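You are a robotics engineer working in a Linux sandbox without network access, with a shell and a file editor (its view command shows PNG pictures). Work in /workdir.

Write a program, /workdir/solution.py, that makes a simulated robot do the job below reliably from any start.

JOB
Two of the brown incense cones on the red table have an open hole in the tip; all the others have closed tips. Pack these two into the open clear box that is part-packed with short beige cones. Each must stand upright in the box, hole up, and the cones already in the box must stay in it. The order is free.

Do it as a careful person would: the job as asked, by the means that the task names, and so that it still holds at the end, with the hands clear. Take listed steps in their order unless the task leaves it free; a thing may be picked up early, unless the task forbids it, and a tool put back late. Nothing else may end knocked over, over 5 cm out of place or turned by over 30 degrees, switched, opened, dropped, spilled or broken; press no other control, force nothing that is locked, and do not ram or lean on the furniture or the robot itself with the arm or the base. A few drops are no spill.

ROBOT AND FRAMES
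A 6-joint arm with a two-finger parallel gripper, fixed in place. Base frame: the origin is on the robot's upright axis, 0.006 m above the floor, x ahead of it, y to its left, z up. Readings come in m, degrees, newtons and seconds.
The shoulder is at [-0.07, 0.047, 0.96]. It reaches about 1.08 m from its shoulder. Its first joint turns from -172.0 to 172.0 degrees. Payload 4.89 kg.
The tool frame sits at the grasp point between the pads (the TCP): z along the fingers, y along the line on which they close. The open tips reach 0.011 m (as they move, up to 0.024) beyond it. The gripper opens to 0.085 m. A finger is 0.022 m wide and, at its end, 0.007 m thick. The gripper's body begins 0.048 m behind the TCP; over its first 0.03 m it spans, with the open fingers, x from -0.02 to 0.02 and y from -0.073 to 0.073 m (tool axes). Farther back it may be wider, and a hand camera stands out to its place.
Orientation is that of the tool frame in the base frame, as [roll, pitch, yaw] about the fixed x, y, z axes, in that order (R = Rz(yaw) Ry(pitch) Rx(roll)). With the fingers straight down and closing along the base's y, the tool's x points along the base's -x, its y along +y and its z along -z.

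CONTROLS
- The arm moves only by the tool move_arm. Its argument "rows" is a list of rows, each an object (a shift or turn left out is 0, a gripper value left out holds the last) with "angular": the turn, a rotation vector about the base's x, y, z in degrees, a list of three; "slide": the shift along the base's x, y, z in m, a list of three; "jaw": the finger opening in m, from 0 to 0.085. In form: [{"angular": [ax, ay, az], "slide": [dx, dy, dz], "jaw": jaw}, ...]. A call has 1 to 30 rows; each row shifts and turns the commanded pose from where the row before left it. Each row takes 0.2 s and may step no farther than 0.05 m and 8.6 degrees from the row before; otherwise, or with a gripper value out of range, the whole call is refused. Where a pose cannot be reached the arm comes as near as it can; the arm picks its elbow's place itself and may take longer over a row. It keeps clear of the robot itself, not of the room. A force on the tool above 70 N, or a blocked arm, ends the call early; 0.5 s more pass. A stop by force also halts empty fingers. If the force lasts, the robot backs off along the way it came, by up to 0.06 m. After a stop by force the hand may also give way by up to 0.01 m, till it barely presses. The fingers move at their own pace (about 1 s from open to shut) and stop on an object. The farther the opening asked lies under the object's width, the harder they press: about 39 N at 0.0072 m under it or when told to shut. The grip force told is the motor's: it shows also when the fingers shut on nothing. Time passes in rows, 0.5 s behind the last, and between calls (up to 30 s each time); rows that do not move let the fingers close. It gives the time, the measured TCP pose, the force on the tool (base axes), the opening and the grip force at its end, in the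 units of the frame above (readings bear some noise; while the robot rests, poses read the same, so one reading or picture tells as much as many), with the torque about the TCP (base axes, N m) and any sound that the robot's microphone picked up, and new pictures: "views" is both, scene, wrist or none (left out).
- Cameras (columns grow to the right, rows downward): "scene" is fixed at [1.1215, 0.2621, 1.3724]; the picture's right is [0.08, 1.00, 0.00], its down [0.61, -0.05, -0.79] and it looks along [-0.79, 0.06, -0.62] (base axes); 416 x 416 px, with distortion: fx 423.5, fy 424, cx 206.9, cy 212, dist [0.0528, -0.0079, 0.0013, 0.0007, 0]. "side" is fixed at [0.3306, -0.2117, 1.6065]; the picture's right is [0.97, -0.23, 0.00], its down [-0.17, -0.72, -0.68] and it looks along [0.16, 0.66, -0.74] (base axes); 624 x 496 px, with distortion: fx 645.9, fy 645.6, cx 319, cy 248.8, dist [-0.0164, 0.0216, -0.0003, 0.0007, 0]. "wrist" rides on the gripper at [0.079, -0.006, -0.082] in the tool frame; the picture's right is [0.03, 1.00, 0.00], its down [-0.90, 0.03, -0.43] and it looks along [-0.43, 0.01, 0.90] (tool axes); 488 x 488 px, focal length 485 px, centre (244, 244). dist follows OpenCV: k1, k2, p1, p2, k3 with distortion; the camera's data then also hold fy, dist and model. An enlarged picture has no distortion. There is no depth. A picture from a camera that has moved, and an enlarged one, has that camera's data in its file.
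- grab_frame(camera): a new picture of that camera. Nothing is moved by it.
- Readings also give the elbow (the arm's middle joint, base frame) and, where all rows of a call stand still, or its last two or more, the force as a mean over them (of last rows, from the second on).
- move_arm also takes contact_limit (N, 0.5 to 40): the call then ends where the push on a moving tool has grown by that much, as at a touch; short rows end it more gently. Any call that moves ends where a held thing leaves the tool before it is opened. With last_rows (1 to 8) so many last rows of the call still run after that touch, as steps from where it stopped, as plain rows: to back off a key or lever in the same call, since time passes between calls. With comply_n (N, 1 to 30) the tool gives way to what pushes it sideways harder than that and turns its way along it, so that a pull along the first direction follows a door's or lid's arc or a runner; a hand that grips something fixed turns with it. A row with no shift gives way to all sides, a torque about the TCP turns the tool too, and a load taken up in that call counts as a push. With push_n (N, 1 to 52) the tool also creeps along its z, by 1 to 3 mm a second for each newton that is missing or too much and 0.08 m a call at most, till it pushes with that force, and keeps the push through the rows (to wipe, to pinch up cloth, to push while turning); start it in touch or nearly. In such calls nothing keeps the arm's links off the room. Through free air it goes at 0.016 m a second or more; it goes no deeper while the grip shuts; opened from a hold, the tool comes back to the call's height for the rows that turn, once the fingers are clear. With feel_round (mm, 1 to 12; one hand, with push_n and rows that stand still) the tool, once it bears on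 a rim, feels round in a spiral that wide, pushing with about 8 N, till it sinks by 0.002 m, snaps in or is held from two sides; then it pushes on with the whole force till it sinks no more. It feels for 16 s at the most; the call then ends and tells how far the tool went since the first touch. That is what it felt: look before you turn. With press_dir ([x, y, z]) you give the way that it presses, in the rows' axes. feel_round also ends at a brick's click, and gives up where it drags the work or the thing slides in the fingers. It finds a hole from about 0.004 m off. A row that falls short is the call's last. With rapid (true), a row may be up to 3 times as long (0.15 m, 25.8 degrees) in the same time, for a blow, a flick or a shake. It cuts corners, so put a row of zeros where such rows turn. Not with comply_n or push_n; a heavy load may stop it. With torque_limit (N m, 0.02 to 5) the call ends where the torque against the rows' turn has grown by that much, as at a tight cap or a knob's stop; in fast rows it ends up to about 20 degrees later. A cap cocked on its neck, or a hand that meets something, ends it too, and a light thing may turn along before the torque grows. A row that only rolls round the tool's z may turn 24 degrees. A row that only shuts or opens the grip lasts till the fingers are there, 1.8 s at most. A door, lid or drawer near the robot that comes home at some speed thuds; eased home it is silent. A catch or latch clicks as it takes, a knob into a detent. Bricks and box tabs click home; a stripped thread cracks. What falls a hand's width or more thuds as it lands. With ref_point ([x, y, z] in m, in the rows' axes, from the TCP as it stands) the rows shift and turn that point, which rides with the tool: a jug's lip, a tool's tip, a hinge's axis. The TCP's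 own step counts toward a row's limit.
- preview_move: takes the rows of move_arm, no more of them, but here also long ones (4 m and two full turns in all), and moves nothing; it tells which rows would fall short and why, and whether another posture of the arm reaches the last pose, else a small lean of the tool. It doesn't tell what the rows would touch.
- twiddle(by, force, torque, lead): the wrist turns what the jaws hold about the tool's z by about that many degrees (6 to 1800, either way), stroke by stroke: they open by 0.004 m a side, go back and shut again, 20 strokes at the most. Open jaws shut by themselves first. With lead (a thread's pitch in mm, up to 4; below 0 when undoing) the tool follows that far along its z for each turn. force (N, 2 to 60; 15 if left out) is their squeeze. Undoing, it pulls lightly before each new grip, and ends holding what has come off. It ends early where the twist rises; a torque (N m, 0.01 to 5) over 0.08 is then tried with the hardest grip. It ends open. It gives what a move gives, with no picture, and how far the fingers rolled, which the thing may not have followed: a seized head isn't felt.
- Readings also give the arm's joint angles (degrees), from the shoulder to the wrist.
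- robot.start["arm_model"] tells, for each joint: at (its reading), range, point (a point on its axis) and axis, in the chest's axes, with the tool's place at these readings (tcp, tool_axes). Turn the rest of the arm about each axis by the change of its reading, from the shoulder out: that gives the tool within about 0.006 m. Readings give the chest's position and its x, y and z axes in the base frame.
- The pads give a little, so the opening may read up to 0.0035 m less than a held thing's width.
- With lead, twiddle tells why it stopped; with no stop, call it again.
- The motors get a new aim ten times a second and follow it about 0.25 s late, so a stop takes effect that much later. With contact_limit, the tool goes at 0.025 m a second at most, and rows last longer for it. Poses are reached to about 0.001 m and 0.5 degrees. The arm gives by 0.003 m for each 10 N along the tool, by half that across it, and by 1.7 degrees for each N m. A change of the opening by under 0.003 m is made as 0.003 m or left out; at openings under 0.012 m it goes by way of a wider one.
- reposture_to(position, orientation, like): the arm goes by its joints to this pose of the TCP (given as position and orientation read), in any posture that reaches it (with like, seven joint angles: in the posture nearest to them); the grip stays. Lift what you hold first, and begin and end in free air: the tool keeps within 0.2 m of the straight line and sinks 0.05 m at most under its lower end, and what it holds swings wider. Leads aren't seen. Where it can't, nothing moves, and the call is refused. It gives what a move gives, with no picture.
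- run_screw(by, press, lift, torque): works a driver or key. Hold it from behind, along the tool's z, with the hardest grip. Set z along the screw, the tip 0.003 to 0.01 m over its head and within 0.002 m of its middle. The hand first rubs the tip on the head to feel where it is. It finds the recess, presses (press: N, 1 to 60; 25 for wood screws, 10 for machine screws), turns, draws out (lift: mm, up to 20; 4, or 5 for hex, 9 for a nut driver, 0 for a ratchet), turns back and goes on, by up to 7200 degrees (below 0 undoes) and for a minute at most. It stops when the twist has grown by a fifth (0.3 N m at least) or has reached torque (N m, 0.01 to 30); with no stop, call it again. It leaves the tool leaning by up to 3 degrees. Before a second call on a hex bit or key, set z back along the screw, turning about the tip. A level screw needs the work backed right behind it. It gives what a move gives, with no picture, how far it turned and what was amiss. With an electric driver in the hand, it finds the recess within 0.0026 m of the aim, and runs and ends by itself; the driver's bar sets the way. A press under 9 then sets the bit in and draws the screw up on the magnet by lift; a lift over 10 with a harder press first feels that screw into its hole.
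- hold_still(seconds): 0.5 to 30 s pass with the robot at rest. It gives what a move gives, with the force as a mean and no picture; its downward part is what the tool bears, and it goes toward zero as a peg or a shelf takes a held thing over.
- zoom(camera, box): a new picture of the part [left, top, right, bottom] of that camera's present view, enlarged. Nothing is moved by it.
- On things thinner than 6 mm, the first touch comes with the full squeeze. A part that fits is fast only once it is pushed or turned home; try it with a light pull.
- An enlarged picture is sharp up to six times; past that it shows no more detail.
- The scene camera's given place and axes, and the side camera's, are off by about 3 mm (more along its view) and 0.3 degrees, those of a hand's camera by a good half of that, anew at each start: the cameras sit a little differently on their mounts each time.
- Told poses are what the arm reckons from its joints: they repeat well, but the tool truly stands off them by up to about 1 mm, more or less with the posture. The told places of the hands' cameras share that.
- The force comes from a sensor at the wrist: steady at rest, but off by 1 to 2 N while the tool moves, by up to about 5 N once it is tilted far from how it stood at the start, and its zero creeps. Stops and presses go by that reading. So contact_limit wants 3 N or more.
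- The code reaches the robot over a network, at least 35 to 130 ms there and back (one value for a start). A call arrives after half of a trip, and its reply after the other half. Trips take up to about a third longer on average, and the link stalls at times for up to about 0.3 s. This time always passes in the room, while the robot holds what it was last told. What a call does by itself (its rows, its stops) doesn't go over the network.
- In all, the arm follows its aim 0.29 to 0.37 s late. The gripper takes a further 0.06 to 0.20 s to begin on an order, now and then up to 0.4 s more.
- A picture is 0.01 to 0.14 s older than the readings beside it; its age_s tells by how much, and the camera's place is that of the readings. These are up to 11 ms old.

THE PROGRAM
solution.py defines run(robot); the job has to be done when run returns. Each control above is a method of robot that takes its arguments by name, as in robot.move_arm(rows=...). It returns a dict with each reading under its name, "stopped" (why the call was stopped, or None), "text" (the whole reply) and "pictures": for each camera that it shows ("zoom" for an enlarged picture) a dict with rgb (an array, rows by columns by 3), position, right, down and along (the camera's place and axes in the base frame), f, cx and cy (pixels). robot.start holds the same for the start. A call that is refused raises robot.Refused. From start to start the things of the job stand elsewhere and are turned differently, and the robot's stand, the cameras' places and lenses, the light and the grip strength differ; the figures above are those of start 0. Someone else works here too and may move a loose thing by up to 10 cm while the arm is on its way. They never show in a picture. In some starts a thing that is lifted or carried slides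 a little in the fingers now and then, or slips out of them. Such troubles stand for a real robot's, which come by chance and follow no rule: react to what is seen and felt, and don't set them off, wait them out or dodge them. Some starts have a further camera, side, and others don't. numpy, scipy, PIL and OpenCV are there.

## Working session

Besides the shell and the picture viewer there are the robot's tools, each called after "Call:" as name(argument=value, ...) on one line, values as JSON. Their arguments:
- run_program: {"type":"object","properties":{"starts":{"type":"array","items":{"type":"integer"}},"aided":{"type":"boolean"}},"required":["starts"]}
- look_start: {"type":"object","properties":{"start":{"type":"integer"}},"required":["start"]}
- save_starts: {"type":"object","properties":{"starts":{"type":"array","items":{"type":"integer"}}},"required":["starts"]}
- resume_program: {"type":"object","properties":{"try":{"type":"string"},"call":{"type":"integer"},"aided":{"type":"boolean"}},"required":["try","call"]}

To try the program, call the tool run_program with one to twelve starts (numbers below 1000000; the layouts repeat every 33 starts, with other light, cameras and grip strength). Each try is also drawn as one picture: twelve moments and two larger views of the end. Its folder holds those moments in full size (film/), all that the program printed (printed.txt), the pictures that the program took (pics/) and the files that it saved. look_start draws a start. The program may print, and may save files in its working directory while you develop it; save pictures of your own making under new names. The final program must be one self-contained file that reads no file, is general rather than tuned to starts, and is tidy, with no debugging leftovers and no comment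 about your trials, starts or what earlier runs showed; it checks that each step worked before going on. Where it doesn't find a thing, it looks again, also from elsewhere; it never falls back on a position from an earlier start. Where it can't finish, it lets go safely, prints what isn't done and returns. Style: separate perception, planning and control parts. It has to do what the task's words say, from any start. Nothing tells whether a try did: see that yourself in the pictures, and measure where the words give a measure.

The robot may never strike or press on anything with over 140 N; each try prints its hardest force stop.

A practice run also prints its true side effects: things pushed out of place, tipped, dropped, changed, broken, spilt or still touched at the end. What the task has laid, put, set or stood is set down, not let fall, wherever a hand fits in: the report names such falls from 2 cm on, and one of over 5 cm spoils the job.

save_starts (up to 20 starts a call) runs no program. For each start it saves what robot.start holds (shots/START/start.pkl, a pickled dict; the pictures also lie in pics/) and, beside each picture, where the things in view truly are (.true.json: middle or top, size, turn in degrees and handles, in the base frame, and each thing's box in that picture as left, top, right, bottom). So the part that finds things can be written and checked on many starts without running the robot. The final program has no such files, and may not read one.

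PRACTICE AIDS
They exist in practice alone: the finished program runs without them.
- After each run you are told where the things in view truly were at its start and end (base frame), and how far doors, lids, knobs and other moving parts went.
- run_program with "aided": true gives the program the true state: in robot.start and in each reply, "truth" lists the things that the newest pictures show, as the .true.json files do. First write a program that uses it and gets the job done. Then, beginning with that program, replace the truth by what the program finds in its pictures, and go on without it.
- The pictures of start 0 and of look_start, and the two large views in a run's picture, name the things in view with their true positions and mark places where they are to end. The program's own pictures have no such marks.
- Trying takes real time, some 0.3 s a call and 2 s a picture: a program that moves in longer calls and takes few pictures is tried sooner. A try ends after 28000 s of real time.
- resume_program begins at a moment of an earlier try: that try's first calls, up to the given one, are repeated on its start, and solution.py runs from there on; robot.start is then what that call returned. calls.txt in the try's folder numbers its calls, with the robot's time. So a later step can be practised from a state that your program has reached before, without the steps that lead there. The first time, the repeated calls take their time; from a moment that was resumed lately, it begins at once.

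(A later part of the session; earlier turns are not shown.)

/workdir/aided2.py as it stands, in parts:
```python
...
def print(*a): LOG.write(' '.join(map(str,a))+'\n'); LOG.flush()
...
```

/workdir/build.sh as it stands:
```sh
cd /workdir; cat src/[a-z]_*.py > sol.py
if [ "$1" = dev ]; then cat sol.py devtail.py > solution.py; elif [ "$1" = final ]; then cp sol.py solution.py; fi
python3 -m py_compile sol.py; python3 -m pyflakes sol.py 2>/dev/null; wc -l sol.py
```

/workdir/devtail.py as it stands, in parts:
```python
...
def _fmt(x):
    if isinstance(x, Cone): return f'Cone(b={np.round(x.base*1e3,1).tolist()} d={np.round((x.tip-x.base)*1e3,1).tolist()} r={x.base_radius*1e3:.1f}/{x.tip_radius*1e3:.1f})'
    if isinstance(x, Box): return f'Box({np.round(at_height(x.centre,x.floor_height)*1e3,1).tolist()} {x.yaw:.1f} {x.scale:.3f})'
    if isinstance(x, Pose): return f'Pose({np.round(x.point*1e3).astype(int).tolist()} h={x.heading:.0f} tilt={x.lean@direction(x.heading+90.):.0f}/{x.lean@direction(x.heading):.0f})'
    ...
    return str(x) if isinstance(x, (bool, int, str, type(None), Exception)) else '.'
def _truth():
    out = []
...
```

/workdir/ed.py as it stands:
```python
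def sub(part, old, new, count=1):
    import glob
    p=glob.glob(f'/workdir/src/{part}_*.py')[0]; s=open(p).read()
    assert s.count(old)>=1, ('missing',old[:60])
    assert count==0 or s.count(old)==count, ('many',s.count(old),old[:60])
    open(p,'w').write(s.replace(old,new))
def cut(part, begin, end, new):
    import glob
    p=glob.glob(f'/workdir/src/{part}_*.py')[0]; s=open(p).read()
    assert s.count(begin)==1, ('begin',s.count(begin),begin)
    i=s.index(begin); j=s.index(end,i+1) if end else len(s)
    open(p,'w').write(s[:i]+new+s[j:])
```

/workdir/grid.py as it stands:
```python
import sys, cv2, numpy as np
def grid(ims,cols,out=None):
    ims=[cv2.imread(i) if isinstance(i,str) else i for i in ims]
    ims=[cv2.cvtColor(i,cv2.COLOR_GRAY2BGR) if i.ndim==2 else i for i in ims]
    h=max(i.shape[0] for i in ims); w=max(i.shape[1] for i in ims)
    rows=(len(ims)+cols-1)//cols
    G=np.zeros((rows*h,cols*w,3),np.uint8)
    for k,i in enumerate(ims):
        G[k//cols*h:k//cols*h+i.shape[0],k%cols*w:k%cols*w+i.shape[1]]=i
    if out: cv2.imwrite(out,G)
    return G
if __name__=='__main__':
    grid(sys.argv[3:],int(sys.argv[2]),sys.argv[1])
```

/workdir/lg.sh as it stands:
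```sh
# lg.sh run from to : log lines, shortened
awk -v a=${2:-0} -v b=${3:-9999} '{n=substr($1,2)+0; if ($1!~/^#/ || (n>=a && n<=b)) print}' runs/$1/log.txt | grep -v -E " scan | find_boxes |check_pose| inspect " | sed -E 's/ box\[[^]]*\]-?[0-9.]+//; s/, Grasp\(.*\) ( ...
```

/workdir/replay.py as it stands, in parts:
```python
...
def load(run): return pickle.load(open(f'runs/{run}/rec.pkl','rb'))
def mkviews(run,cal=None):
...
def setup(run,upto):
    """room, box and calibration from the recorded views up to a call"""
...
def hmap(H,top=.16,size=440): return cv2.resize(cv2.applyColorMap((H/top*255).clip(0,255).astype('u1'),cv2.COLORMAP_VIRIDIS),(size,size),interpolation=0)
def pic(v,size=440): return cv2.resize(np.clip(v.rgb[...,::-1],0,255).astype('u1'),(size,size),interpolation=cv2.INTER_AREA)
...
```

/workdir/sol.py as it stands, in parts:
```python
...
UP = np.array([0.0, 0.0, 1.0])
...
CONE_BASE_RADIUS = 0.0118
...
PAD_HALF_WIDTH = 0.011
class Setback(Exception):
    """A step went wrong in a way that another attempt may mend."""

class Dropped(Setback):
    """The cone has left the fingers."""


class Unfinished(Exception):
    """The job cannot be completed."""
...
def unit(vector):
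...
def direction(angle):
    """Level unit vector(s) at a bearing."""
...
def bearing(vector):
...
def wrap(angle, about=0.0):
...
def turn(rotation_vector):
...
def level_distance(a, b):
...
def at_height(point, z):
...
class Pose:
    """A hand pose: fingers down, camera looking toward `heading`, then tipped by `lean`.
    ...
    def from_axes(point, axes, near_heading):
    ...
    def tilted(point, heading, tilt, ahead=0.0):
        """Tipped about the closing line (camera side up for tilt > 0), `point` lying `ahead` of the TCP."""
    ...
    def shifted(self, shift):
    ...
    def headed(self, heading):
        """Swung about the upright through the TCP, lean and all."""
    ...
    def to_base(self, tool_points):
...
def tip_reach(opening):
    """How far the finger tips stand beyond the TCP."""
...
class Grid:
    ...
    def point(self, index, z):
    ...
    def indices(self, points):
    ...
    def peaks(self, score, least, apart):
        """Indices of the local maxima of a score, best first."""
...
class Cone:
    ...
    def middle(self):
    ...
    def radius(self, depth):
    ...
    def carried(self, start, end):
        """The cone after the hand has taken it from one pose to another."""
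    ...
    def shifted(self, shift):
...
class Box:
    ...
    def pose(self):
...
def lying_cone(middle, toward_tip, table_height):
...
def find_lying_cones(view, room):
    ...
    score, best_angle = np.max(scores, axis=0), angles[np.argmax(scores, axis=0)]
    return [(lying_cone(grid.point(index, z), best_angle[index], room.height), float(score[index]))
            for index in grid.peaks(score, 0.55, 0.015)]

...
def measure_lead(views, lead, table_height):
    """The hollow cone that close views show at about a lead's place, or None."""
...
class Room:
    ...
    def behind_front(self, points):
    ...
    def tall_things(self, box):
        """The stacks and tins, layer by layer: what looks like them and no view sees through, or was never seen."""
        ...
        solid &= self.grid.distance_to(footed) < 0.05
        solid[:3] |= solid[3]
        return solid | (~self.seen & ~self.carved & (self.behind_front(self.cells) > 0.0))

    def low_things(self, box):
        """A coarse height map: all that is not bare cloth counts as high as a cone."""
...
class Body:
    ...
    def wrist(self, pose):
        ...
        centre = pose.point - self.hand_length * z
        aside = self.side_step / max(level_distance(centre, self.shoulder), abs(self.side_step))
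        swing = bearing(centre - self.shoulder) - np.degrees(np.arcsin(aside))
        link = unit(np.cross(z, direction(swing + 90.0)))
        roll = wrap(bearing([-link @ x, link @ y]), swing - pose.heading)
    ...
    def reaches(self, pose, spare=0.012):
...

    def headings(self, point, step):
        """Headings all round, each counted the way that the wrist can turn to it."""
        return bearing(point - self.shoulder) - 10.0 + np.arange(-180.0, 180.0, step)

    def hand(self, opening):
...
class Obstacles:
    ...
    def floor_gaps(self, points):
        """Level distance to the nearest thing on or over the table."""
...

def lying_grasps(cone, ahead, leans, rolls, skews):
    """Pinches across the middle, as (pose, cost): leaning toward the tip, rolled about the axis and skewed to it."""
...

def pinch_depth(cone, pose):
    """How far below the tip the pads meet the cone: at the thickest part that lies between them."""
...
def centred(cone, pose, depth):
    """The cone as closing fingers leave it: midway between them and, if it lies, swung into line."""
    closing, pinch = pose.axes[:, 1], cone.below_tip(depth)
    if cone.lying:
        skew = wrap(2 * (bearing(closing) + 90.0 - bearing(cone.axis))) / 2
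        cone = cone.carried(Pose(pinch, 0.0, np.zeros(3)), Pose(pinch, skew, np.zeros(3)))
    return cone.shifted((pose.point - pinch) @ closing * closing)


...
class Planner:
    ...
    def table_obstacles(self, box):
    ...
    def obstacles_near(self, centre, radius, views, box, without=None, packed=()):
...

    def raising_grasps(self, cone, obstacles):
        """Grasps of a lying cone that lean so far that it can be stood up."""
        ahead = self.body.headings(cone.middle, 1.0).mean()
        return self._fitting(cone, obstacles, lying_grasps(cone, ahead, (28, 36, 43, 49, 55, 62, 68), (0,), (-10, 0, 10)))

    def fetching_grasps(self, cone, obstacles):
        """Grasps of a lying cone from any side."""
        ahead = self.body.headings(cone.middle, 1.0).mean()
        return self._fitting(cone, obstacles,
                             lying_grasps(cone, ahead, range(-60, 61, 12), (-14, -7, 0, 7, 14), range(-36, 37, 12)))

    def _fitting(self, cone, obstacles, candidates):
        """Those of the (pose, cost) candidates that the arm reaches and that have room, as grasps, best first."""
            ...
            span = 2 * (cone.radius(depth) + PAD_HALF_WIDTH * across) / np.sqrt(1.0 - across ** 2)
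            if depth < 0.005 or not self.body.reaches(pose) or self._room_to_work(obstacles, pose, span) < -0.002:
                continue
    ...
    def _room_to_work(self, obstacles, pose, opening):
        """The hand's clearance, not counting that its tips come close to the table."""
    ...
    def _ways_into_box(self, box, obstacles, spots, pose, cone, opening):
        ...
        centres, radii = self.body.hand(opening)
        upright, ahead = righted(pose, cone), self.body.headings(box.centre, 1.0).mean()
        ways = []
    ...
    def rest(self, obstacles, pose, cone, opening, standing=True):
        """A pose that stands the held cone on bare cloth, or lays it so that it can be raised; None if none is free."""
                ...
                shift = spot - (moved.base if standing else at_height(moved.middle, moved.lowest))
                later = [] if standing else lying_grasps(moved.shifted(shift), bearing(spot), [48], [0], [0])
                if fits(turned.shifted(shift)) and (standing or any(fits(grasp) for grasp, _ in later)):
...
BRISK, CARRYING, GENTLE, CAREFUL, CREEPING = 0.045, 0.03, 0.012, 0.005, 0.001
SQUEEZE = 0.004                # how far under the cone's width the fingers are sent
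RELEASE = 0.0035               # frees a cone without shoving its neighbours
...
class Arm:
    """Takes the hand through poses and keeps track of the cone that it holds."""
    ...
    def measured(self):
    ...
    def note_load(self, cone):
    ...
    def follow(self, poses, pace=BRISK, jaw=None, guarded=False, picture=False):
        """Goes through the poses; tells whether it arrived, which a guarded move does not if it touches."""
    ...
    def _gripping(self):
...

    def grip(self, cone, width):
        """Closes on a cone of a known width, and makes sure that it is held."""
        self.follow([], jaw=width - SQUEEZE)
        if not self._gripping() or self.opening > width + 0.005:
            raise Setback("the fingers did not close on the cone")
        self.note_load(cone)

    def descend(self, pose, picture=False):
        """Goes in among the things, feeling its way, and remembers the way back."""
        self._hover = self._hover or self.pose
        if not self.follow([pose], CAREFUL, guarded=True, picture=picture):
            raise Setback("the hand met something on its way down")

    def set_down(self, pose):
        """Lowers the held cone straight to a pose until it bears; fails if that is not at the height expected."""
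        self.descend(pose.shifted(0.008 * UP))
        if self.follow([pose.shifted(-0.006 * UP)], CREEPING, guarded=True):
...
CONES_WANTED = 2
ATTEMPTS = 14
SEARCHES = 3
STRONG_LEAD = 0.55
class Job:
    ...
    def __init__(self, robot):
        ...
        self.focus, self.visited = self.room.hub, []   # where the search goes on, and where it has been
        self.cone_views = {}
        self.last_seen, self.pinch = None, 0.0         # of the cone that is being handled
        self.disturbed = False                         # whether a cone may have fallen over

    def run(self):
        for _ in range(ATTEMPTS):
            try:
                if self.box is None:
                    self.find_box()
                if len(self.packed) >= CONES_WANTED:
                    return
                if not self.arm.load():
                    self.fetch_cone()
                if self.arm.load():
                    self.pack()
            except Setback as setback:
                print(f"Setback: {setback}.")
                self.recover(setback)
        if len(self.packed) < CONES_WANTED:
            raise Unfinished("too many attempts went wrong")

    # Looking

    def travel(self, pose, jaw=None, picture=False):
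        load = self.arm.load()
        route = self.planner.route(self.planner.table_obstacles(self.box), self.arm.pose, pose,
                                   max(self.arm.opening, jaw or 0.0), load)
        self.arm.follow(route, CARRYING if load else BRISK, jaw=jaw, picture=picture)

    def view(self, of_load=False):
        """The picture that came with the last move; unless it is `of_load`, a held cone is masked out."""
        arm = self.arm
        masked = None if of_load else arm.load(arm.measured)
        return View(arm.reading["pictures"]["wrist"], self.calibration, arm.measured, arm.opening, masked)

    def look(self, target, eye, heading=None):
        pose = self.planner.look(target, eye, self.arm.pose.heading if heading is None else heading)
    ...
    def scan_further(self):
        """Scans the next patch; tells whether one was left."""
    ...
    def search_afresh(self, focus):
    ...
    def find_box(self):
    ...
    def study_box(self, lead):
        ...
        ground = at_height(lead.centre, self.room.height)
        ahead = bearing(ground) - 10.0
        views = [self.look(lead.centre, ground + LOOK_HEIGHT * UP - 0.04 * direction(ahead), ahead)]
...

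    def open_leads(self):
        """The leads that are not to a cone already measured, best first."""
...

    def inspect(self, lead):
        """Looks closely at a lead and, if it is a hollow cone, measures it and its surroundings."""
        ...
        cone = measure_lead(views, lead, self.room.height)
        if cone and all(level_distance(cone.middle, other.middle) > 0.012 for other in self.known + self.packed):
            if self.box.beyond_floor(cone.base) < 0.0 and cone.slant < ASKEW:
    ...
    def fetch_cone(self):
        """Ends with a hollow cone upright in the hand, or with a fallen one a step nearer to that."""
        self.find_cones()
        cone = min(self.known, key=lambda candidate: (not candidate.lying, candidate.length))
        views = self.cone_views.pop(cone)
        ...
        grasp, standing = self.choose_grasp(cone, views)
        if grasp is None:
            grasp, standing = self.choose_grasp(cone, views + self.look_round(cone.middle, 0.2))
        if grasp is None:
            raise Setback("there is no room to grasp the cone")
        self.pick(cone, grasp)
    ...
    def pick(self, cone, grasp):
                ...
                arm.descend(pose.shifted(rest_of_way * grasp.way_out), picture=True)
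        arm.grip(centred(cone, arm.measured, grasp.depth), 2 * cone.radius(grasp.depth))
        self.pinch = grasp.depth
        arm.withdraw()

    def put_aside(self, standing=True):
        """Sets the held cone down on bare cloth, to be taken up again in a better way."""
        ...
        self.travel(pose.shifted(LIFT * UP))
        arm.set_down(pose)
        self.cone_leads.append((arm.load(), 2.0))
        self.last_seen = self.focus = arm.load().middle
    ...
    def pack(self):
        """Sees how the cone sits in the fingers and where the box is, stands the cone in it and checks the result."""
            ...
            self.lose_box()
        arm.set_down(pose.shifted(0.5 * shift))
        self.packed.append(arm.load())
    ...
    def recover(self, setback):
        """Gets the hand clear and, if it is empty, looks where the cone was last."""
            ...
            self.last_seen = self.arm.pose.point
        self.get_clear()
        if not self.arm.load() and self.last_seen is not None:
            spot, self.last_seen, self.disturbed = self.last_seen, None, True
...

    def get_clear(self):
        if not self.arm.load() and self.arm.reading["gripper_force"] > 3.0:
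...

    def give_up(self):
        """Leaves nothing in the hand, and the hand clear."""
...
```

```bash
cd /workdir && sh lg.sh 011_start7 24 | grep -E " t |slot|held|rest" | cut -c1-170; echo; sh lg.sh 011_start10 22 32 170; echo; sh lg.sh 011_start20 20 99 170 | grep -v confirm; python3 - <<'E'
from replay import *
ims=[]
for run,ks in (('011_start10',(21,26,28)),('011_start20',None)):
    st,rec,V,cal=mkviews(run); K=sorted(V)
    ks=[min(K,key=lambda x:abs(x-k)) for k in ks] if ks else K[-4:-2]+K[-1:]
    ims+=[pic(V[k],360) for k in ks]
    import glob; f=sorted(glob.glob(f'runs/{run}/film/*')); ims.append(cv2.resize(cv2.imread(f[-3]),(360,360)))
print(f[-4:]); grid(ims,4,'my/g.png')
E
```

```text
#24 t 66.3 [0.2799,0.634,0.7985] jaw 0.013697565113848894 w 0.0167 17.3 F [0.2,0.4,-0.2] []
#25 slot -> [Pose([643,326,800] h=47 tilt=0/0),0.0020] 
#26 t 71.4 [0.3349,0.5835,0.9099] jaw None w 0.014 0.1 F [-0.1,-0.6,-0.6] row 4: the held thing left the tool; the commande []
#47 t 120.5 [0.2674,0.6531,0.7991] jaw 0.014123197646696239 w 0.0173 17.8 F [0.3,1.2,0.0] []
#48 slot -> [Pose([641,325,801] h=55 tilt=0/0),0.0018] 
#49 held_cone [Cone(b=[660.5,252.0,819.5] d=[2.4,3.3,37.5] r=12.1/7.4),[0.662,0.254,0.844]] -> Cone(b=[660.5,252.1,819.7] d=[2.6,3.0,37.5] r=12.1/7.3) TRUE [476,867,773]t
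#49 slot -> [Pose([641,325,800] h=55 tilt=0/0),0.0019] 
#52 t 138.0 [0.6425,0.3256,0.8008] jaw None w 0.0173 18.3 F [0.1,0.8,0.6] row 11: touch
#53 t 139.5 [0.6427,0.3256,0.8009] jaw 0.0208 w 0.0213 0.1 F [0.4,0.5,0.2] []
#64 t 165.3 [0.4765,0.8557,0.8061] jaw 0.01192049899006304 w 0.0143 19.8 F [0.4,0.3,0.9] []
#65 slot -> [Pose([613,331,807] h=47 tilt=-40/0),0.0002] 
#66 held_cone [Cone(b=[560.9,351.0,820.4] d=[-0.2,-1.3,43.9] r=12.0/6.9),[0.561,0.35,0.855]] -> Cone(b=[560.3,350.1,821.9] d=[-0.3,-1.1,44.0] r=12.0/6.9) TRUE [560,350,84
#66 slot -> [Pose([628,352,806] h=-133 tilt=-40/0),-0.0005] 
#66 rest -> Pose([508,407,804] h=47 tilt=-40/0) 
#69 t 179.2 [0.5075,0.4065,0.8066] jaw None w 0.0143 19.8 F [0.8,-1.0,0.3] row 9: touch
#81 t 205.3 [0.516,0.4144,0.8086] jaw 0.011274290379230558 w 0.0143 17.3 F [1.0,1.0,-0.1] []
#82 slot -> [Pose([617,339,810] h=47 tilt=0/0),0.0000] 
#83 held_cone [Cone(b=[647.8,390.1,818.9] d=[-0.2,-1.4,43.0] r=11.8/6.5),[0.648,0.389,0.852]] -> Cone(b=[648.2,389.8,818.0] d=[-0.7,-1.3,43.0] r=11.8/6.4) TRUE [640,323,7
#83 slot -> [Pose([618,340,811] h=55 tilt=0/0),0.0001] 
#86 t 218.1 [0.6188,0.3392,0.8111] jaw None w 0.0143 19.3 F [0.7,0.4,1.6] row 12: touch
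#87 t 219.7 [0.6188,0.3392,0.8111] jaw 0.0178 w 0.0181 0.2 F [1.2,0.5,0.7] []

#22 t 62.2 [0.3734,0.5848,0.8109] jaw 0.01418051569060811 w 0.0168 20.9 F [0.1,0.0,0.2] []
#23 t 64.7 [0.3727,0.5845,0.8791] jaw None w 0.0141 0.0 F [0.0,0.0,-0.4] row 6: the held thing left the tool; the commande []
#26 find_lying_cones -> [[Cone(b=[449.9,559.5,773.7] d=[-32.9,27.6,-5.6] r=11.8/6.2),0.8342]] 
#26 recover [the cone has slipped out of the fingers] -> None 
#30 lying_cone -> Cone(b=[449.3,561.2,775.8] d=[-30.9,23.7,-8.5] r=13.1/7.5) TRUE [435,573,769]t103 [455,850,785]t0
#30 _fitting -> [] 
#30 _fitting -> [] 
END 350.3 [435,573,769]t103 [455,850,785]t0

#21 standing_cone -> Cone(b=[205.2,579.4,765.7] d=[-2.7,-1.9,37.8] r=12.1/7.1) TRUE [205,578,786]t0 [311,509,789]t0
#21 _fitting -> [Grasp(Pose([203,578,814] h=74 tilt=0/0) o=34 d=13.5) +1] 
#26 t 67.2 [0.2031,0.5793,0.8121] jaw 0.01339446844558793 w 0.018 16.8 F [0.3,0.0,0.9] []
#27 slot -> [Pose([612,303,813] h=70 tilt=0/0),0.0012] 
#28 t 72.5 [0.3025,0.5267,0.8805] jaw None w 0.0136 0.0 F [0.1,0.4,0.2] row 4: the held thing left the tool; the commande []
#30 find_lying_cones -> [[Cone(b=[230.1,572.0,776.9] d=[-27.6,32.9,-5.6] r=11.8/6.2),0.9411]] 
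#30 recover [the cone has slipped out of the fingers] -> None 
#34 standing_cone -> Cone(b=[312.0,510.0,765.9] d=[-0.5,-0.8,43.0] r=11.5/6.4) TRUE [216,589,776]t96 [311,509,789]t0
#38 lying_cone -> Cone(b=[228.7,574.2,777.8] d=[-26.2,28.4,-4.8] r=12.3/7.0) TRUE [216,589,776]t96 [311,509,789]t0
#38 _fitting -> [Grasp(Pose([208,597,794] h=133 tilt=28/-0) o=37 d=25.0) +5] 
#38 rest -> Pose([467,376,794] h=63 tilt=-69/0) 
#43 t 104.9 [0.2069,0.5972,0.7952] jaw 0.0165051555326912 w 0.0188 1.4 F [0.1,-0.4,0.9] row 4: the held thing left the tool; the commande []
#44 t 105.9 [0.2068,0.5966,0.8193] jaw None w 0.0168 0.0 F [-0.2,-1.0,-0.6] row 3: the held thing left the tool; the commande []
END 105.9 [223,580,776]t96 [311,509,789]t0
['runs/011_start20/film/08_74s.png', 'runs/011_start20/film/09_87s.png', 'runs/011_start20/film/10_95s.png', 'runs/011_start20/film/11_106s.png']
```

View /workdir/my/g.png

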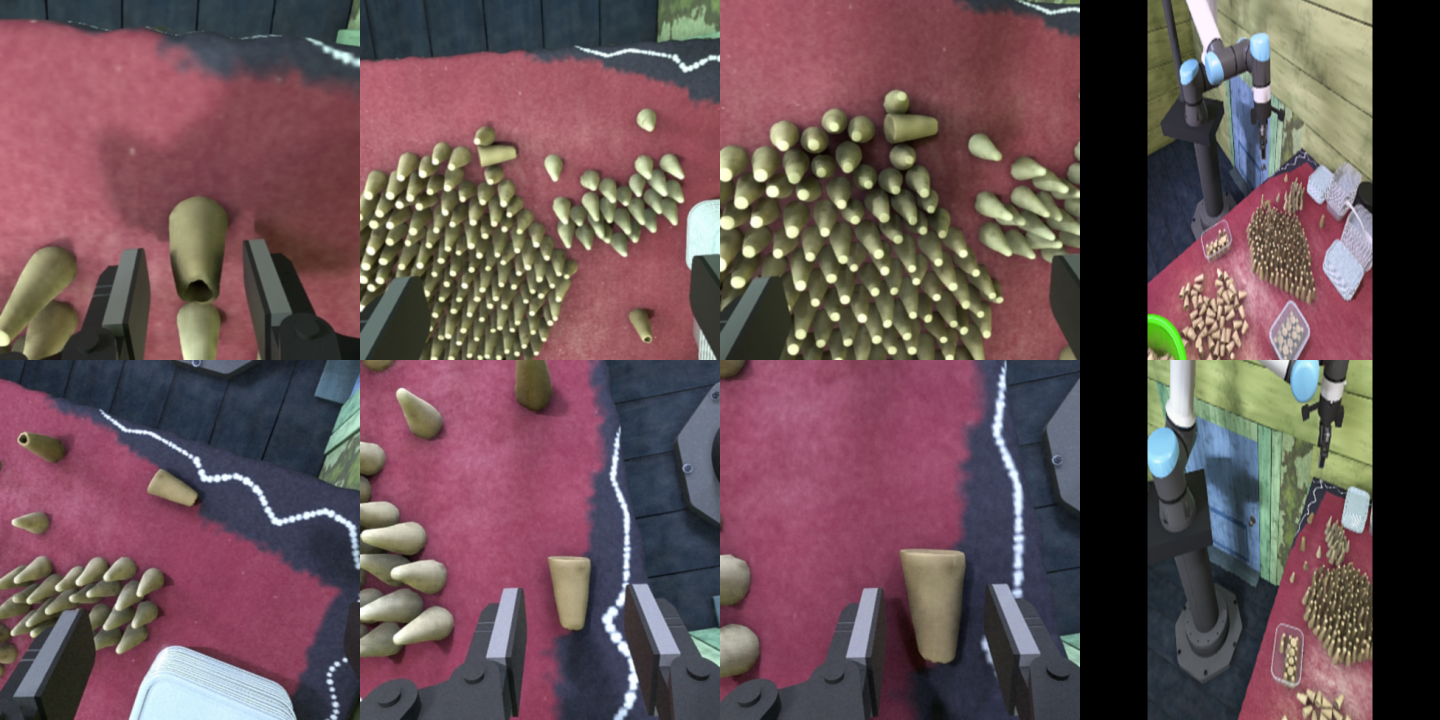

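```bash
cd /workdir && cat > exp1.py <<'E'

def run(robot):
    arm=Arm(robot); table=0.766; along=direction(133.)
    def true():
        t=min([t for t in arm.reading['truth'] if 'hollow' in t['name']],key=lambda t:level_distance(t['centre'],arm.pose.point)); return np.array(t['centre']),t['tilt'],t['yaw']
    arm.follow([arm.pose.shifted(.05*UP)],GENTLE,picture=True)
    for lean,shift,low,under in ((28,0,.0022,.002),(28,0,.0005,.004),(0,-.005,.002,.004),(50,0,.001,.004),(50,.012,.001,.004),(28,.012,.001,.004)):
        c,_,yaw=true(); along=direction(133.)
        p=Pose.tilted(at_height(c-shift*along,table+low+.011*np.sin(np.radians(lean))),133.,lean,.0243)
        arm.follow([p.shifted(.04*UP)],GENTLE,jaw=.037); ok=arm.follow([p],CAREFUL,guarded=True,picture=True); c=true()[0]; out=[]
        for jaw in (.025,.022,.019,.016):
            try: arm.follow([],jaw=jaw,picture=True)
            except Setback: arm.follow([],picture=True); out.append('STOP')
            out.append((jaw,arm.opening,arm.reading['gripper_force'],round((c-true()[0])@along*1e3,1),true()[1]))
            if arm.opening>jaw+.002: break
        try: arm.follow([p.shifted(.012*UP)],CAREFUL,picture=True); out.append(('up',round(true()[0][2]-c[2],3),true()[1])); arm.follow([p],CAREFUL)
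        except Setback: out.append('STOP')
        print(lean,shift,low,ok,round(arm.measured.point[2]-p.point[2],4),yaw,*out)
        arm.follow([],jaw=.037); arm.follow([p.shifted(.04*UP)],GENTLE,picture=True)
E
cat sol.py exp1.py > solution.py
```

```text
(no output)
```

Call:
resume_program(try="011_start20", call=42, aided=true)

```text
start 20: the program crashed; ended at 132 s after 17 calls; force stops 0; side effects: cone dark tipped; cone dark is still touched; picture: runs/012_start20/film.png
truly, at the start (base frame, m): dark hollow-tipped incense cone middle [0.205, 0.578, 0.786], turned 140.0 degrees; open box top [0.598, 0.337, 0.768], turned -28.0 degrees; dark hollow-tipped incense cone middle [0.311, 0.509, 0.789], turned 171.0 degrees; mottled tan incense cone middle [0.399, 0.428, 0.782], turned -22.0 degrees; mottled tan incense cone middle [0.377, 0.497, 0.782], turned -89.0 degrees; mottled tan incense cone middle [0.43, 0.511, 0.787], turned -40.0 degrees; mottled tan incense cone middle [0.413, 0.526, 0.782], turned -40.0 degrees; pale slim incense cone middle [0.352, 0.567, 0.784], turned -53.0 degrees; mottled tan incense cone middle [0.46, 0.471, 0.782], turned -40.0 degrees; mottled tan incense cone middle [0.448, 0.497, 0.782], turned -40.0 degrees; mottled tan incense cone middle [0.406, 0.554, 0.782], turned -59.0 degrees; mottled tan incense cone middle [0.474, 0.453, 0.787], turned -40.0 degrees; mottled tan incense cone middle [0.434, 0.535, 0.782], turned -40.0 degrees; mottled tan incense cone middle [0.45, 0.52, 0.782], turned -40.0 degrees; mottled tan incense cone middle [0.469, 0.491, 0.782], turned -40.0 degrees; mottled tan incense cone middle [0.483, 0.475, 0.787], turned -40.0 degrees
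truly, at the end (base frame, m): dark hollow-tipped incense cone middle [0.22, 0.59, 0.775], turned -114.0 degrees; open box top [0.598, 0.337, 0.768], turned -28.0 degrees; dark hollow-tipped incense cone middle [0.311, 0.509, 0.789], turned 171.0 degrees; pale slim incense cone middle [0.264, 0.654, 0.786], turned -40.0 degrees; pale slim incense cone middle [0.285, 0.636, 0.784], turned -40.0 degrees; pale slim incense cone middle [0.285, 0.659, 0.784], turned -40.0 degrees; pale slim incense cone middle [0.31, 0.627, 0.784], turned -40.0 degrees; pale slim incense cone middle [0.303, 0.647, 0.784], turned -40.0 degrees; pale slim incense cone middle [0.28, 0.68, 0.784], turned -40.0 degrees; pale slim incense cone middle [0.302, 0.674, 0.784], turned -40.0 degrees; pale slim incense cone middle [0.324, 0.648, 0.784], turned -40.0 degrees; pale slim incense cone middle [0.332, 0.628, 0.784], turned -40.0 degrees; pale slim incense cone middle [0.296, 0.695, 0.784], turned -40.0 degrees; pale slim incense cone middle [0.323, 0.669, 0.784], turned -40.0 degrees; pale slim incense cone middle [0.322, 0.69, 0.784], turned -40.0 degrees; pale slim incense cone middle [0.345, 0.645, 0.784], turned -40.0 degrees
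28 0 0.0022 True 0.0093 -52.0 (0.025, 0.0256, 0.1, np.float64(0.0), 96) (0.022, 0.0224, 0.1, np.float64(0.0), 96) STOP (0.019, 0.02, 1.4, np.float64(-0.0), 96) (0.016, 0.0172, 18.3, np.float64(-0.0), 96) STOP
Traceback (most recent call last):
  File "solution.py", line 1725, in run
    try: arm.follow([],jaw=jaw,picture=True)
         ~~~~~~~~~~^^^^^^^^^^^^^^^^^^^^^^^^^
  File "solution.py", line 1328, in follow
    raise Setback("the arm was stopped on its way")
<run_path>.Setback: the arm was stopped on its way

During handling of the above exception, another exception occurred:

Traceback (most recent call last):
  File "solution.py", line 1726, in run
    except Setback: arm.follow([],picture=True); out.append('STOP')
                    ~~~~~~~~~~^^^^^^^^^^^^^^^^^
  File "solution.py", line 1328, in follow
    raise Setback("the arm was stopped on its way")
<run_path>.Setback: the arm was stopped on its way
```

```bash
cd /workdir && ls runs/012_start20/pics | head -30 | tr '\n' ' '; tail -17 runs/012_start20/calls.txt | cut -c1-170; python3 - <<'E'
import glob,cv2
from grid import grid
f=sorted(glob.glob('runs/012_start20/pics/*wrist*.png')); print(len(f))
grid([cv2.resize(cv2.imread(x)[190:470,120:400],(300,300)) for x in f[-10:]],5,'my/g.png')
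E
```

```text
059_wrist.json 059_wrist.png 060_wrist.json 060_wrist.png 062_wrist.json 062_wrist.png 064_wrist.json 064_wrist.png 065_wrist.json 065_wrist.png 066_wrist.json 066_wrist.png 067_wrist.json 067_wrist.png 069_wrist.json 069_wrist.png 070_wrist.json 070_wrist.png 072_wrist.json 072_wrist.png 075_wrist.json 075_wrist.png 076_wrist.json 076_wrist.png 077_wrist.json 077_wrist.png 078_wrist.json 078_wrist.png 080_wrist.json 080_wrist.png 43 105.1 s move_arm
44 106.4 s move_arm
45 109.0 s move_arm
46 110.6 s move_arm
47 112.0 s move_arm
48 114.3 s move_arm
49 115.3 s move_arm
50 116.8 s move_arm
51 117.9 s move_arm
52 119.6 s move_arm
53 121.2 s move_arm
54 122.6 s move_arm
55 125.1 s move_arm
56 126.9 s move_arm
57 128.2 s move_arm
58 130.1 s move_arm
59 131.5 s move_arm
15
```

View /workdir/my/g.png

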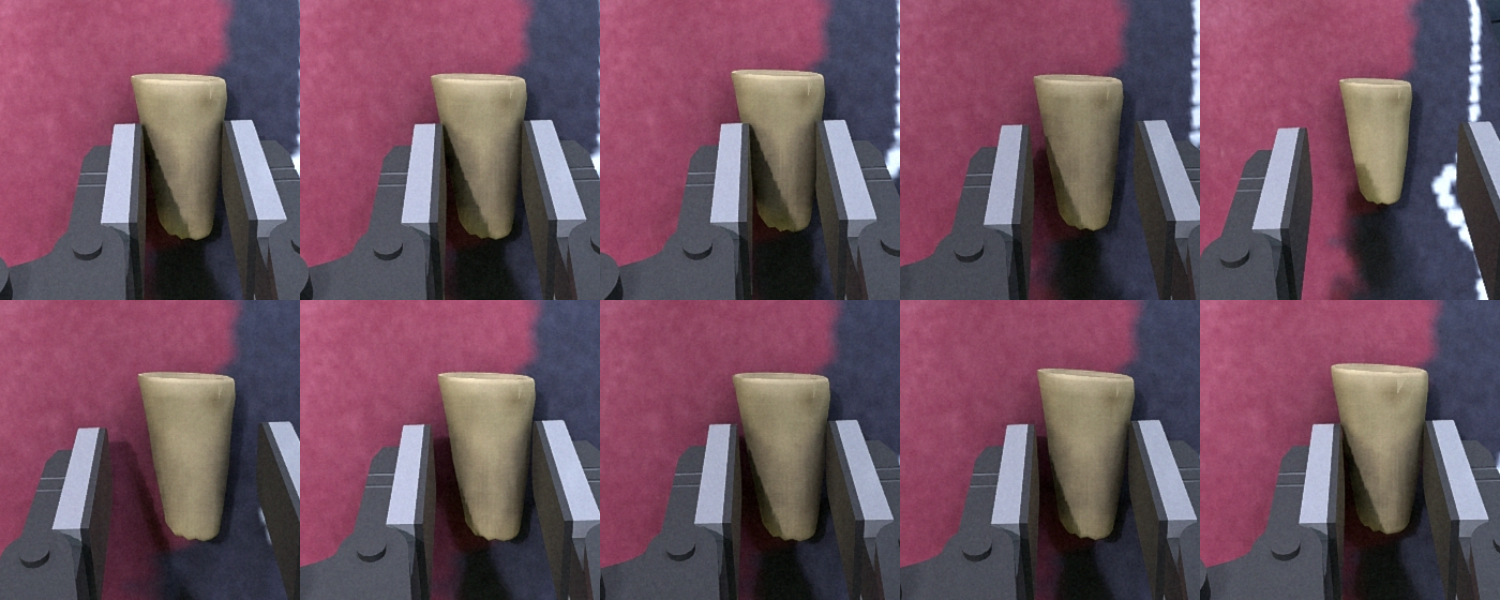

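```bash
cd /workdir && cat > exp1.py <<'E'

def run(robot):
    arm=Arm(robot); table=0.766; along=direction(133.)
    def true():
        t=min([t for t in arm.reading['truth'] if 'hollow' in t['name']],key=lambda t:level_distance(t['centre'],arm.pose.point)); return np.array(t['centre']),t['tilt'],t['foot_top_z']
    def go(*a,**k):
        try: arm.follow(*a,**k); return ''
        except Setback: return 'STOP'
    go([arm.pose.shifted(.07*UP)],GENTLE,picture=True); print(true())
    spot=np.array([.255,.565,table])
    for lean,jaw in ((0,.02),(0,.037),(28,.02),(50,.02)):
        p=Pose.tilted(spot+.011*np.sin(np.radians(lean))*UP,200.,lean,.0243)
        go([p.shifted(.06*UP)],jaw=jaw); go([p.shifted(.003*UP)],CAREFUL,guarded=True); ok=arm.follow([p.shifted(-.01*UP)],.0005,guarded=True)
        print('touch',lean,jaw,not ok,round((arm.measured.point[2]-p.point[2])*1e3,1),arm.reading['ft_force'])
        go([p.shifted(.06*UP)],GENTLE)
    for lean,shift in ((28,0),(0,-.008),(50,0),(28,-.008)):
        go([Pose.tilted([.215,.59,.84],133.,lean,.0243)],jaw=.034,picture=True)
        c=true()[0]; p=Pose.tilted(at_height(c-shift*along,table+.011*np.sin(np.radians(lean))),133.,lean,.0243)
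        go([p.shifted(.03*UP)],GENTLE); go([p.shifted(.004*UP)],CAREFUL,guarded=True); arm.follow([p.shifted(-.01*UP)],CREEPING,guarded=True); out=[round((arm.measured.point[2]-p.point[2])*1e3,1)]
        go([arm.pose.shifted(.001*UP)]); q=arm.pose
        for jaw in (.024,.016,.013):
            out.append(go([],jaw=jaw,picture=True)); out.append((jaw,arm.opening,arm.reading['gripper_force'],arm.reading['ft_force'][2],float(round((c-true()[0])@along*1e3,1)),true()[1]))
            if arm.opening>jaw+.002: break
        out.append(go([q.shifted(.01*UP)],CAREFUL,picture=True)); out.append(('up',float(round(true()[0][2]-c[2],3)),true()[1])); go([q],CAREFUL)
        print(lean,shift,*out)
        go([],jaw=.034); go([p.shifted(.05*UP)],GENTLE)
E
cat sol.py exp1.py > solution.py
```

```text
(no output)
```

Call:
resume_program(try="011_start20", call=42, aided=true)

```text
start 20: the program ran to its end; ended at 224 s after 63 calls; force stops 0; side effects: cone dark tipped; picture: runs/013_start20/film.png
truly, at the start (base frame, m): dark hollow-tipped incense cone middle [0.205, 0.578, 0.786], turned 140.0 degrees; open box top [0.598, 0.337, 0.768], turned -28.0 degrees; dark hollow-tipped incense cone middle [0.311, 0.509, 0.789], turned 171.0 degrees; mottled tan incense cone middle [0.399, 0.428, 0.782], turned -22.0 degrees; mottled tan incense cone middle [0.377, 0.497, 0.782], turned -89.0 degrees; mottled tan incense cone middle [0.43, 0.511, 0.787], turned -40.0 degrees; mottled tan incense cone middle [0.413, 0.526, 0.782], turned -40.0 degrees; pale slim incense cone middle [0.352, 0.567, 0.784], turned -53.0 degrees; mottled tan incense cone middle [0.46, 0.471, 0.782], turned -40.0 degrees; mottled tan incense cone middle [0.448, 0.497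, 0.782], turned -40.0 degrees; mottled tan incense cone middle [0.406, 0.554, 0.782], turned -59.0 degrees; mottled tan incense cone middle [0.474, 0.453, 0.787], turned -40.0 degrees; mottled tan incense cone middle [0.434, 0.535, 0.782], turned -40.0 degrees; mottled tan incense cone middle [0.45, 0.52, 0.782], turned -40.0 degrees; mottled tan incense cone middle [0.469, 0.491, 0.782], turned -40.0 degrees; mottled tan incense cone middle [0.483, 0.475, 0.787], turned -40.0 degrees
truly, at the end (base frame, m): dark hollow-tipped incense cone middle [0.214, 0.588, 0.776], turned -54.0 degrees; open box top [0.598, 0.337, 0.768], turned -28.0 degrees; dark hollow-tipped incense cone middle [0.311, 0.509, 0.789], turned 171.0 degrees; pale slim incense cone middle [0.264, 0.654, 0.786], turned -40.0 degrees; pale slim incense cone middle [0.285, 0.636, 0.784], turned -40.0 degrees; pale slim incense cone middle [0.285, 0.659, 0.784], turned -40.0 degrees; pale slim incense cone middle [0.28, 0.68, 0.784], turned -40.0 degrees; pale slim incense cone middle [0.31, 0.627, 0.784], turned -40.0 degrees; pale slim incense cone middle [0.303, 0.647, 0.784], turned -40.0 degrees; pale slim incense cone middle [0.302, 0.674, 0.784], turned -40.0 degrees; pale slim incense cone middle [0.324, 0.648, 0.784], turned -40.0 degrees; pale slim incense cone middle [0.332, 0.628, 0.784], turned -40.0 degrees; pale slim incense cone middle [0.296, 0.695, 0.784], turned -40.0 degrees; pale slim incense cone middle [0.323, 0.669, 0.784], turned -40.0 degrees; pale slim incense cone middle [0.322, 0.69, 0.784], turned -40.0 degrees; pale slim incense cone middle [0.345, 0.645, 0.784], turned -40.0 degrees
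(array([0.216, 0.589, 0.776]), 96, [0.761, 0.79])
touch 0 0.02 True 0.1 [0.3, 0.1, 0.8]
touch 0 0.037 True -1.4 [0.2, -0.3, 1.3]
touch 28 0.02 True -0.1 [-0.1, -0.4, 1.6]
touch 50 0.02 True 7.7 [-1.0, 0.2, 1.7]
28 0 -1.3  (0.024, 0.0244, 0.0, 0.2, 0.0, 96)  (0.016, 0.0212, 17.2, 0.1, 0.0, 96)  ('up', 0.009, 96)
0 -0.008 -1.1  (0.024, 0.0244, 0.0, 0.8, 0.0, 96)  (0.016, 0.0196, 17.6, 0.5, 0.7, 96)  ('up', 0.009, 96)
50 0 40.3  (0.024, 0.0244, 0.0, -0.7, 0.0, 96)  (0.016, 0.0164, 0.0, -0.8, 0.0, 96)  (0.013, 0.0132, 0.0, -0.7, 0.0, 96)  ('up', 0.0, 96)
28 -0.008 -0.9  (0.024, 0.0244, 0.0, -0.1, 0.0, 96)  (0.016, 0.0176, 16.5, 2.5, 0.6, 98)  (0.013, 0.0176, 17.1, 2.6, 0.6, 98)  ('up', 0.008, 98)
```

```bash
cd /workdir && python3 - <<'E'
from ed import *
cut('c',"def lying_grasps(","def pinch_depth(",'''def lying_grasps(cone, ahead, leans, rolls=(0,), skews=(0,), shifts=(0,)):
    """Pinches across a lying cone, as (pose, cost).

    The hand leans toward the tip, is rolled about the axis and skewed to it, and is shifted from the middle to the tip.
    """
    along = unit(at_height(cone.axis, 0.0))
    corners = np.array(list(product((-PAD_HALF_WIDTH, PAD_HALF_WIDTH), (-0.018, 0.018), [tip_reach(0.02)])))
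    for lean, roll, skew, way in product(leans, rolls, skews, (1.0, -1.0)):
        heading = wrap(bearing(way * along) + skew, ahead)
        axes = turn(roll * along) @ Pose.tilted(cone.middle, heading, way * lean).axes
        pose = Pose.from_axes(cone.middle - tip_reach(0.02) * axes[:, 2], axes, heading)
        pose = pose.shifted((cone.lowest + 0.003 - pose.to_base(corners)[:, 2].min()) * UP)
        cost = 0.00004 * abs(lean - leans[0]) + 0.0002 * abs(roll) + 0.00012 * abs(skew)
        for shift in shifts:
            yield pose.shifted(shift * along), cost + 0.2 * abs(shift - shifts[0])


''')
cut('c',"    def raising_grasps(","    def _fitting(",'''    def raising_grasps(self, cone, obstacles):
        """Grasps of a lying cone that lean so far that it can be stood up."""
        return self._fitting(cone, obstacles, lying_grasps(
            cone, self.body.ahead(cone.middle), (52, 47, 58, 64), skews=(-10, 0, 10), shifts=(0.0, 0.005, 0.01)))

    def fetching_grasps(self, cone, obstacles):
        """Grasps of a lying cone from any side at which a pad's edge crosses it steeply enough to hold."""
        return self._fitting(cone, obstacles, lying_grasps(
            cone, self.body.ahead(cone.middle), (0, 16, -14, -28, -42), rolls=(-14, -7, 0, 7, 14),
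            skews=range(-36, 37, 12), shifts=(0.006, 0.0, 0.013, 0.02)))

''')
sub('c','''    def headings(self, point, step):
        """Headings all round, each counted the way that the wrist can turn to it."""
        return bearing(point - self.shoulder) - 10.0 + np.arange(-180.0, 180.0, step)
''','''    def ahead(self, point):
        """The first joint's angle with the wrist over a point; at that heading the last joint is at its middle."""
        aside = self.side_step / max(level_distance(point, self.shoulder), abs(self.side_step))
        return bearing(point - self.shoulder) - np.degrees(np.arcsin(aside))

    def headings(self, point, step):
        """Headings all round, each counted the way that the wrist can turn to it."""
        return self.ahead(point) + np.arange(-180.0, 180.0, step)
''')
sub('c','''        aside = self.side_step / max(level_distance(centre, self.shoulder), abs(self.side_step))
        swing = bearing(centre - self.shoulder) - np.degrees(np.arcsin(aside))
''','''        swing = self.ahead(centre)
''')
sub('c',"self.body.headings(box.centre, 1.0).mean()","self.body.ahead(box.centre)")
sub('c',"bearing(spot), [48], [0], [0])","self.body.ahead(spot), [52])")
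sub('c',"if depth < 0.005 or not","if depth < 0.008 or not")
sub('e',"ahead = bearing(ground) - 10.0","ahead = self.planner.body.ahead(ground)")

cut('d',"    def grip(self","    def descend(",'''    def grip(self, cone, width):
        """Closes on a cone of a known width, and makes sure that it is held."""
        self.follow([], jaw=width - SQUEEZE)
        if not self._gripping() or self.opening > width + 0.006:
            raise Setback("the fingers did not close on the cone")
        self.note_load(cone)

    def skim(self, width):
        """Lowers the open fingers by touch, so that they will just clear the cloth once closed to a width."""
        start = self.pose
        if self.follow([start.shifted(-0.009 * UP)], CREEPING, guarded=True):
            raise Setback("the fingers did not feel the table")
        growth = (tip_reach(width) - tip_reach(self.opening)) * -start.axes[2, 2]
        self.follow([replace(start, point=at_height(start.point, self.pose.point[2] + growth + 0.0003))])

''')
cut('d',"    def set_down(self","\n\n\n",'''    def set_down(self, pose, doubt):
        """Lowers the held cone straight to a pose until it bears; fails if that is not within `doubt` of its height."""
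        self.descend(pose.shifted(doubt * UP))
        if self.follow([pose.shifted(-doubt * UP)], CREEPING, guarded=True):
            raise Setback("the cone found nothing to stand on")

    def release(self, by=RELEASE):
        self._held = None
        self._insist([], jaw=self.opening + by)

    def withdraw(self):
        """Goes back out the way that it came."""
        if self._hover:
            self._insist([self._hover], pace=GENTLE)
            self._hover = None

    def back_out(self):
        """Withdraws after a mishap, first freeing whatever fingers that hold no cone may pinch."""
        if self._hover and not self._held and self._jaw < 2 * CONE_BASE_RADIUS:
            self.release(2 * RELEASE)
        self.withdraw()

    def _insist(self, poses, **manner):
        """Makes a move that must be completed even if a thing coming free of the fingers stops it once."""
        try:
            self.follow(poses, **manner)
        except Stopped:
            self.follow(poses, **manner)''')
sub('d','raise Setback("the arm was stopped on its way")','raise Stopped("the arm was stopped on its way")')
sub('a','''class Dropped(Setback):''','''class Stopped(Setback):
    """The robot has ended a move early."""


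class Dropped(Setback):''')

cut('e',"    def run(self):","    # Looking",'''    def run(self):
        setback = None
        for _ in range(ATTEMPTS):
            try:
                if setback:
                    self.recover(setback)
                setback = None
                self.advance()
            except Setback as trouble:
                print(f"Setback: {trouble}.")
                setback = trouble
            if self.finished and not setback:
                return
        raise Unfinished("too many attempts went wrong")

    @property
    def finished(self):
        return len(self.packed) >= CONES_WANTED

    def advance(self):
        if self.box is None:
            self.find_box()
        if not self.arm.load():
            self.find_cones()
            if not self.finished:
                self.fetch_cone()
        if self.arm.load() and self.arm.load().lying:
            self.put_aside(standing=False)
        elif self.arm.load():
            self.pack()

''')
cut('e',"    def open_leads(","    def inspect(",'''    def is_new(self, cone):
        return all(level_distance(cone.middle, other.middle) > 0.014 for other in self.known + self.packed + self.stuck)

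    def find_cones(self):
        """Searches until all cones that are still to be packed are measured, or at least one is."""
        for _ in range(SEARCHES):
            while (missing := CONES_WANTED - len(self.packed + self.known + self.stuck)) > 0:
                self.cone_leads = [item for item in self.cone_leads if self.is_new(item[0])]
                lead, merit = max(self.cone_leads, key=lambda item: item[1], default=(None, 0.0))
                if merit < STRONG_LEAD and self.scan_further():
                    continue
                if lead is None:
                    self.search_afresh(self.focus)
                    break
                self.inspect(lead)
            if self.known or self.finished:
                return
            if missing <= 0:
                raise Unfinished("there is no room to grasp what is left")
        raise Unfinished("no further hollow cone was found")

''')
sub('e',"        if cone and all(level_distance(cone.middle, other.middle) > 0.012 for other in self.known + self.packed):","        if cone and self.is_new(cone):")
sub('e','''        self.find_cones()
        cone = min(''','''        cone = min(''')
sub('e','''        if grasp is None:
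            raise Setback("there is no room to grasp the cone")
''','''        if grasp is None:
            self.stuck.append(cone)
            return
''')
sub('e',"        self.cone_views = {}\n","        self.stuck, self.cone_views = [], {}\n")
sub('e','''        arm.grip(centred(cone, arm.measured, grasp.depth), 2 * cone.radius(grasp.depth))
        self.pinch = grasp.depth
''','''        if cone.lying:
            arm.skim(2 * cone.radius(grasp.depth))
        self.pinch = pinch_depth(cone, arm.measured)
        arm.grip(centred(cone, arm.measured, self.pinch), 2 * cone.radius(self.pinch))
''')
sub('e',"        arm.set_down(pose)\n","        arm.set_down(pose, 0.015)\n")
sub('e',"arm.set_down(pose.shifted(0.5 * shift))","arm.set_down(pose.shifted(0.5 * shift), 0.007)")
sub('e',"        self.get_clear()\n","        self.arm.back_out()\n",2)
cut('e',"    def get_clear(","    def give_up(","")
sub('b',"float(score[index]))\n            for index in grid.peaks(score, 0.55, 0.015)]","float(score[index]) - 0.2)\n            for index in grid.peaks(score, 0.55, 0.015)]")
E
sh build.sh dev; cat > t.py <<'E'
from replay import *
exec(open('devtail.py').read().split('def _truth')[0].replace('isinstance(x, ','isinstance(x, S.',4).replace('at_height','S.at_height').replace('direction(','S.direction('))
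ims=[]
for run,upto in (('011_start7',25),('010_start10',49),('011_start20',25)):
    st,rec,V,box,room,P=setup(run,upto); T=room.tall_things(box); H=np.maximum(room.low_things(box),(T*(room.LAYERS+.01)[:,None,None]).max(0))
    i,j=room.grid.indices(np.array([[0.05,0.1],[1.0,1.05]])); ims.append(hmap(H[i[0]:i[1],j[0]:j[1]],size=400)[::-1])
    if 'start10' in run:
        views=[V[i] for i in range(45,50) if i in V]; c=S.measure_lead(views,S.lying_cone(np.array([.396,.848,0]),165.,.762),room.height)
        ob=P.obstacles_near(c.middle,.22,views,box,c); T=P.table_obstacles(box)
        for g in P.fetching_grasps(c,ob)[:4]: print(_fmt(g),_fmt(P.rest(T,g.pose,S.centred(c,g.pose,g.depth),g.opening,False)),_fmt(P.rest(T,g.pose,S.centred(c,g.pose,g.depth),.034,False)))
grid(ims,3,'my/g.png')
E
python3 t.py
```

```text
1753 sol.py
Grasp(Pose([408, 838, 790] h=-39 tilt=42/-0) o=51 d=40.0) None None
Grasp(Pose([408, 838, 790] h=-39 tilt=42/-0) o=51 d=40.0) None None
Grasp(Pose([408, 838, 790] h=-39 tilt=42/-0) o=43 d=40.0) None None
Grasp(Pose([408, 838, 790] h=-39 tilt=42/-0) o=43 d=40.0) None None
```

View /workdir/my/g.png

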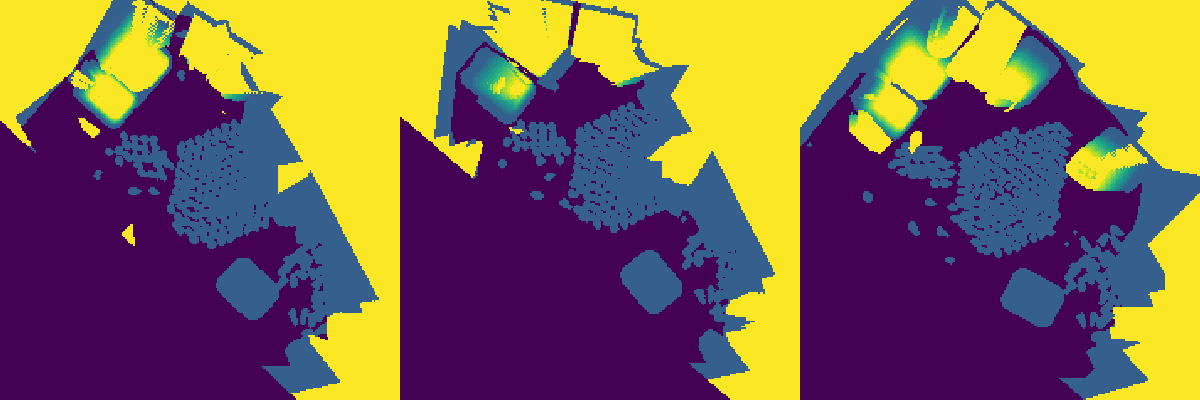

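```bash
cd /workdir && python3 - <<'E'
from ed import *
sub('b','''        solid[:3] |= solid[3]
        return solid | (~self.seen & ~self.carved & (self.behind_front(self.cells) > 0.0))
''','''        labels, _ = ndimage.label(solid, np.ones((3, 3, 3)))
        solid &= np.isin(labels, labels[2][footed])
        solid[:3] |= solid[3]
        unknown = ~self.seen & ~self.cloth_from_afar & (self.behind_front(self.cells) > 0.0)
        return solid | (ndimage.binary_opening(unknown, iterations=5) & ~self.carved)
''')
E
sh build.sh dev; cat > t.py <<'E'
from replay import *
exec(open('devtail.py').read().split('def _truth')[0].replace('isinstance(x, ','isinstance(x, S.',4).replace('at_height','S.at_height').replace('direction(','S.direction('))
st,rec,V,box,room,P=setup('010_start10',49)
views=[V[i] for i in range(45,50) if i in V]; c=S.measure_lead(views,S.lying_cone(np.array([.396,.848,0]),165.,.762),room.height)
ob=P.obstacles_near(c.middle,.22,views,box,c); T=P.table_obstacles(box); g=P.fetching_grasps(c,ob)[0]
spots = room.cells[::4, ::4].reshape(-1, 3); margin = np.minimum(T.floor_gaps(spots), room.behind_front(spots) - 0.02); print((margin>.024).sum(),room.hub*100)
spot=np.array([.5,.44,room.height]); print(T.floor_gaps(spot),room.behind_front(spot))
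for h in P.body.headings(spot,45.):
    t=g.pose.headed(h); m=c.carried(g.pose,t); sh=spot-S.at_height(m.middle,m.lowest); t=t.shifted(sh)
    print(round(h),P.body.reaches(t,.03),round(P._room_to_work(T,t,.034),4),[(P.body.reaches(q,.03),round(P._room_to_work(T,q,.034),4)) for q,_ in S.lying_grasps(m.shifted(sh),P.body.ahead(spot),[52])])
print(_fmt(P.rest(T,g.pose,c,.034,False)))
E
python3 t.py
```

```text
1756 sol.py
115 [48.7 49.1 76.2]
0.0639696940779686 0.044978767115636864
-147 False 0.007 [(np.True_, -0.0166), (np.False_, -0.0331)]
-102 True 0.007 [(np.True_, -0.016), (np.True_, -0.0184)]
-57 True -0.0026 [(np.True_, -0.0028), (np.True_, -0.0112)]
-12 True -0.0044 [(np.True_, 0.007), (np.True_, 0.007)]
33 True -0.0044 [(np.True_, 0.007), (np.True_, 0.007)]
78 True -0.0044 [(np.True_, -0.0028), (np.True_, -0.0028)]
123 True -0.004 [(np.True_, -0.0227), (np.True_, -0.0521)]
168 True 0.007 [(np.True_, -0.008), (np.False_, -0.0184)]
None
```

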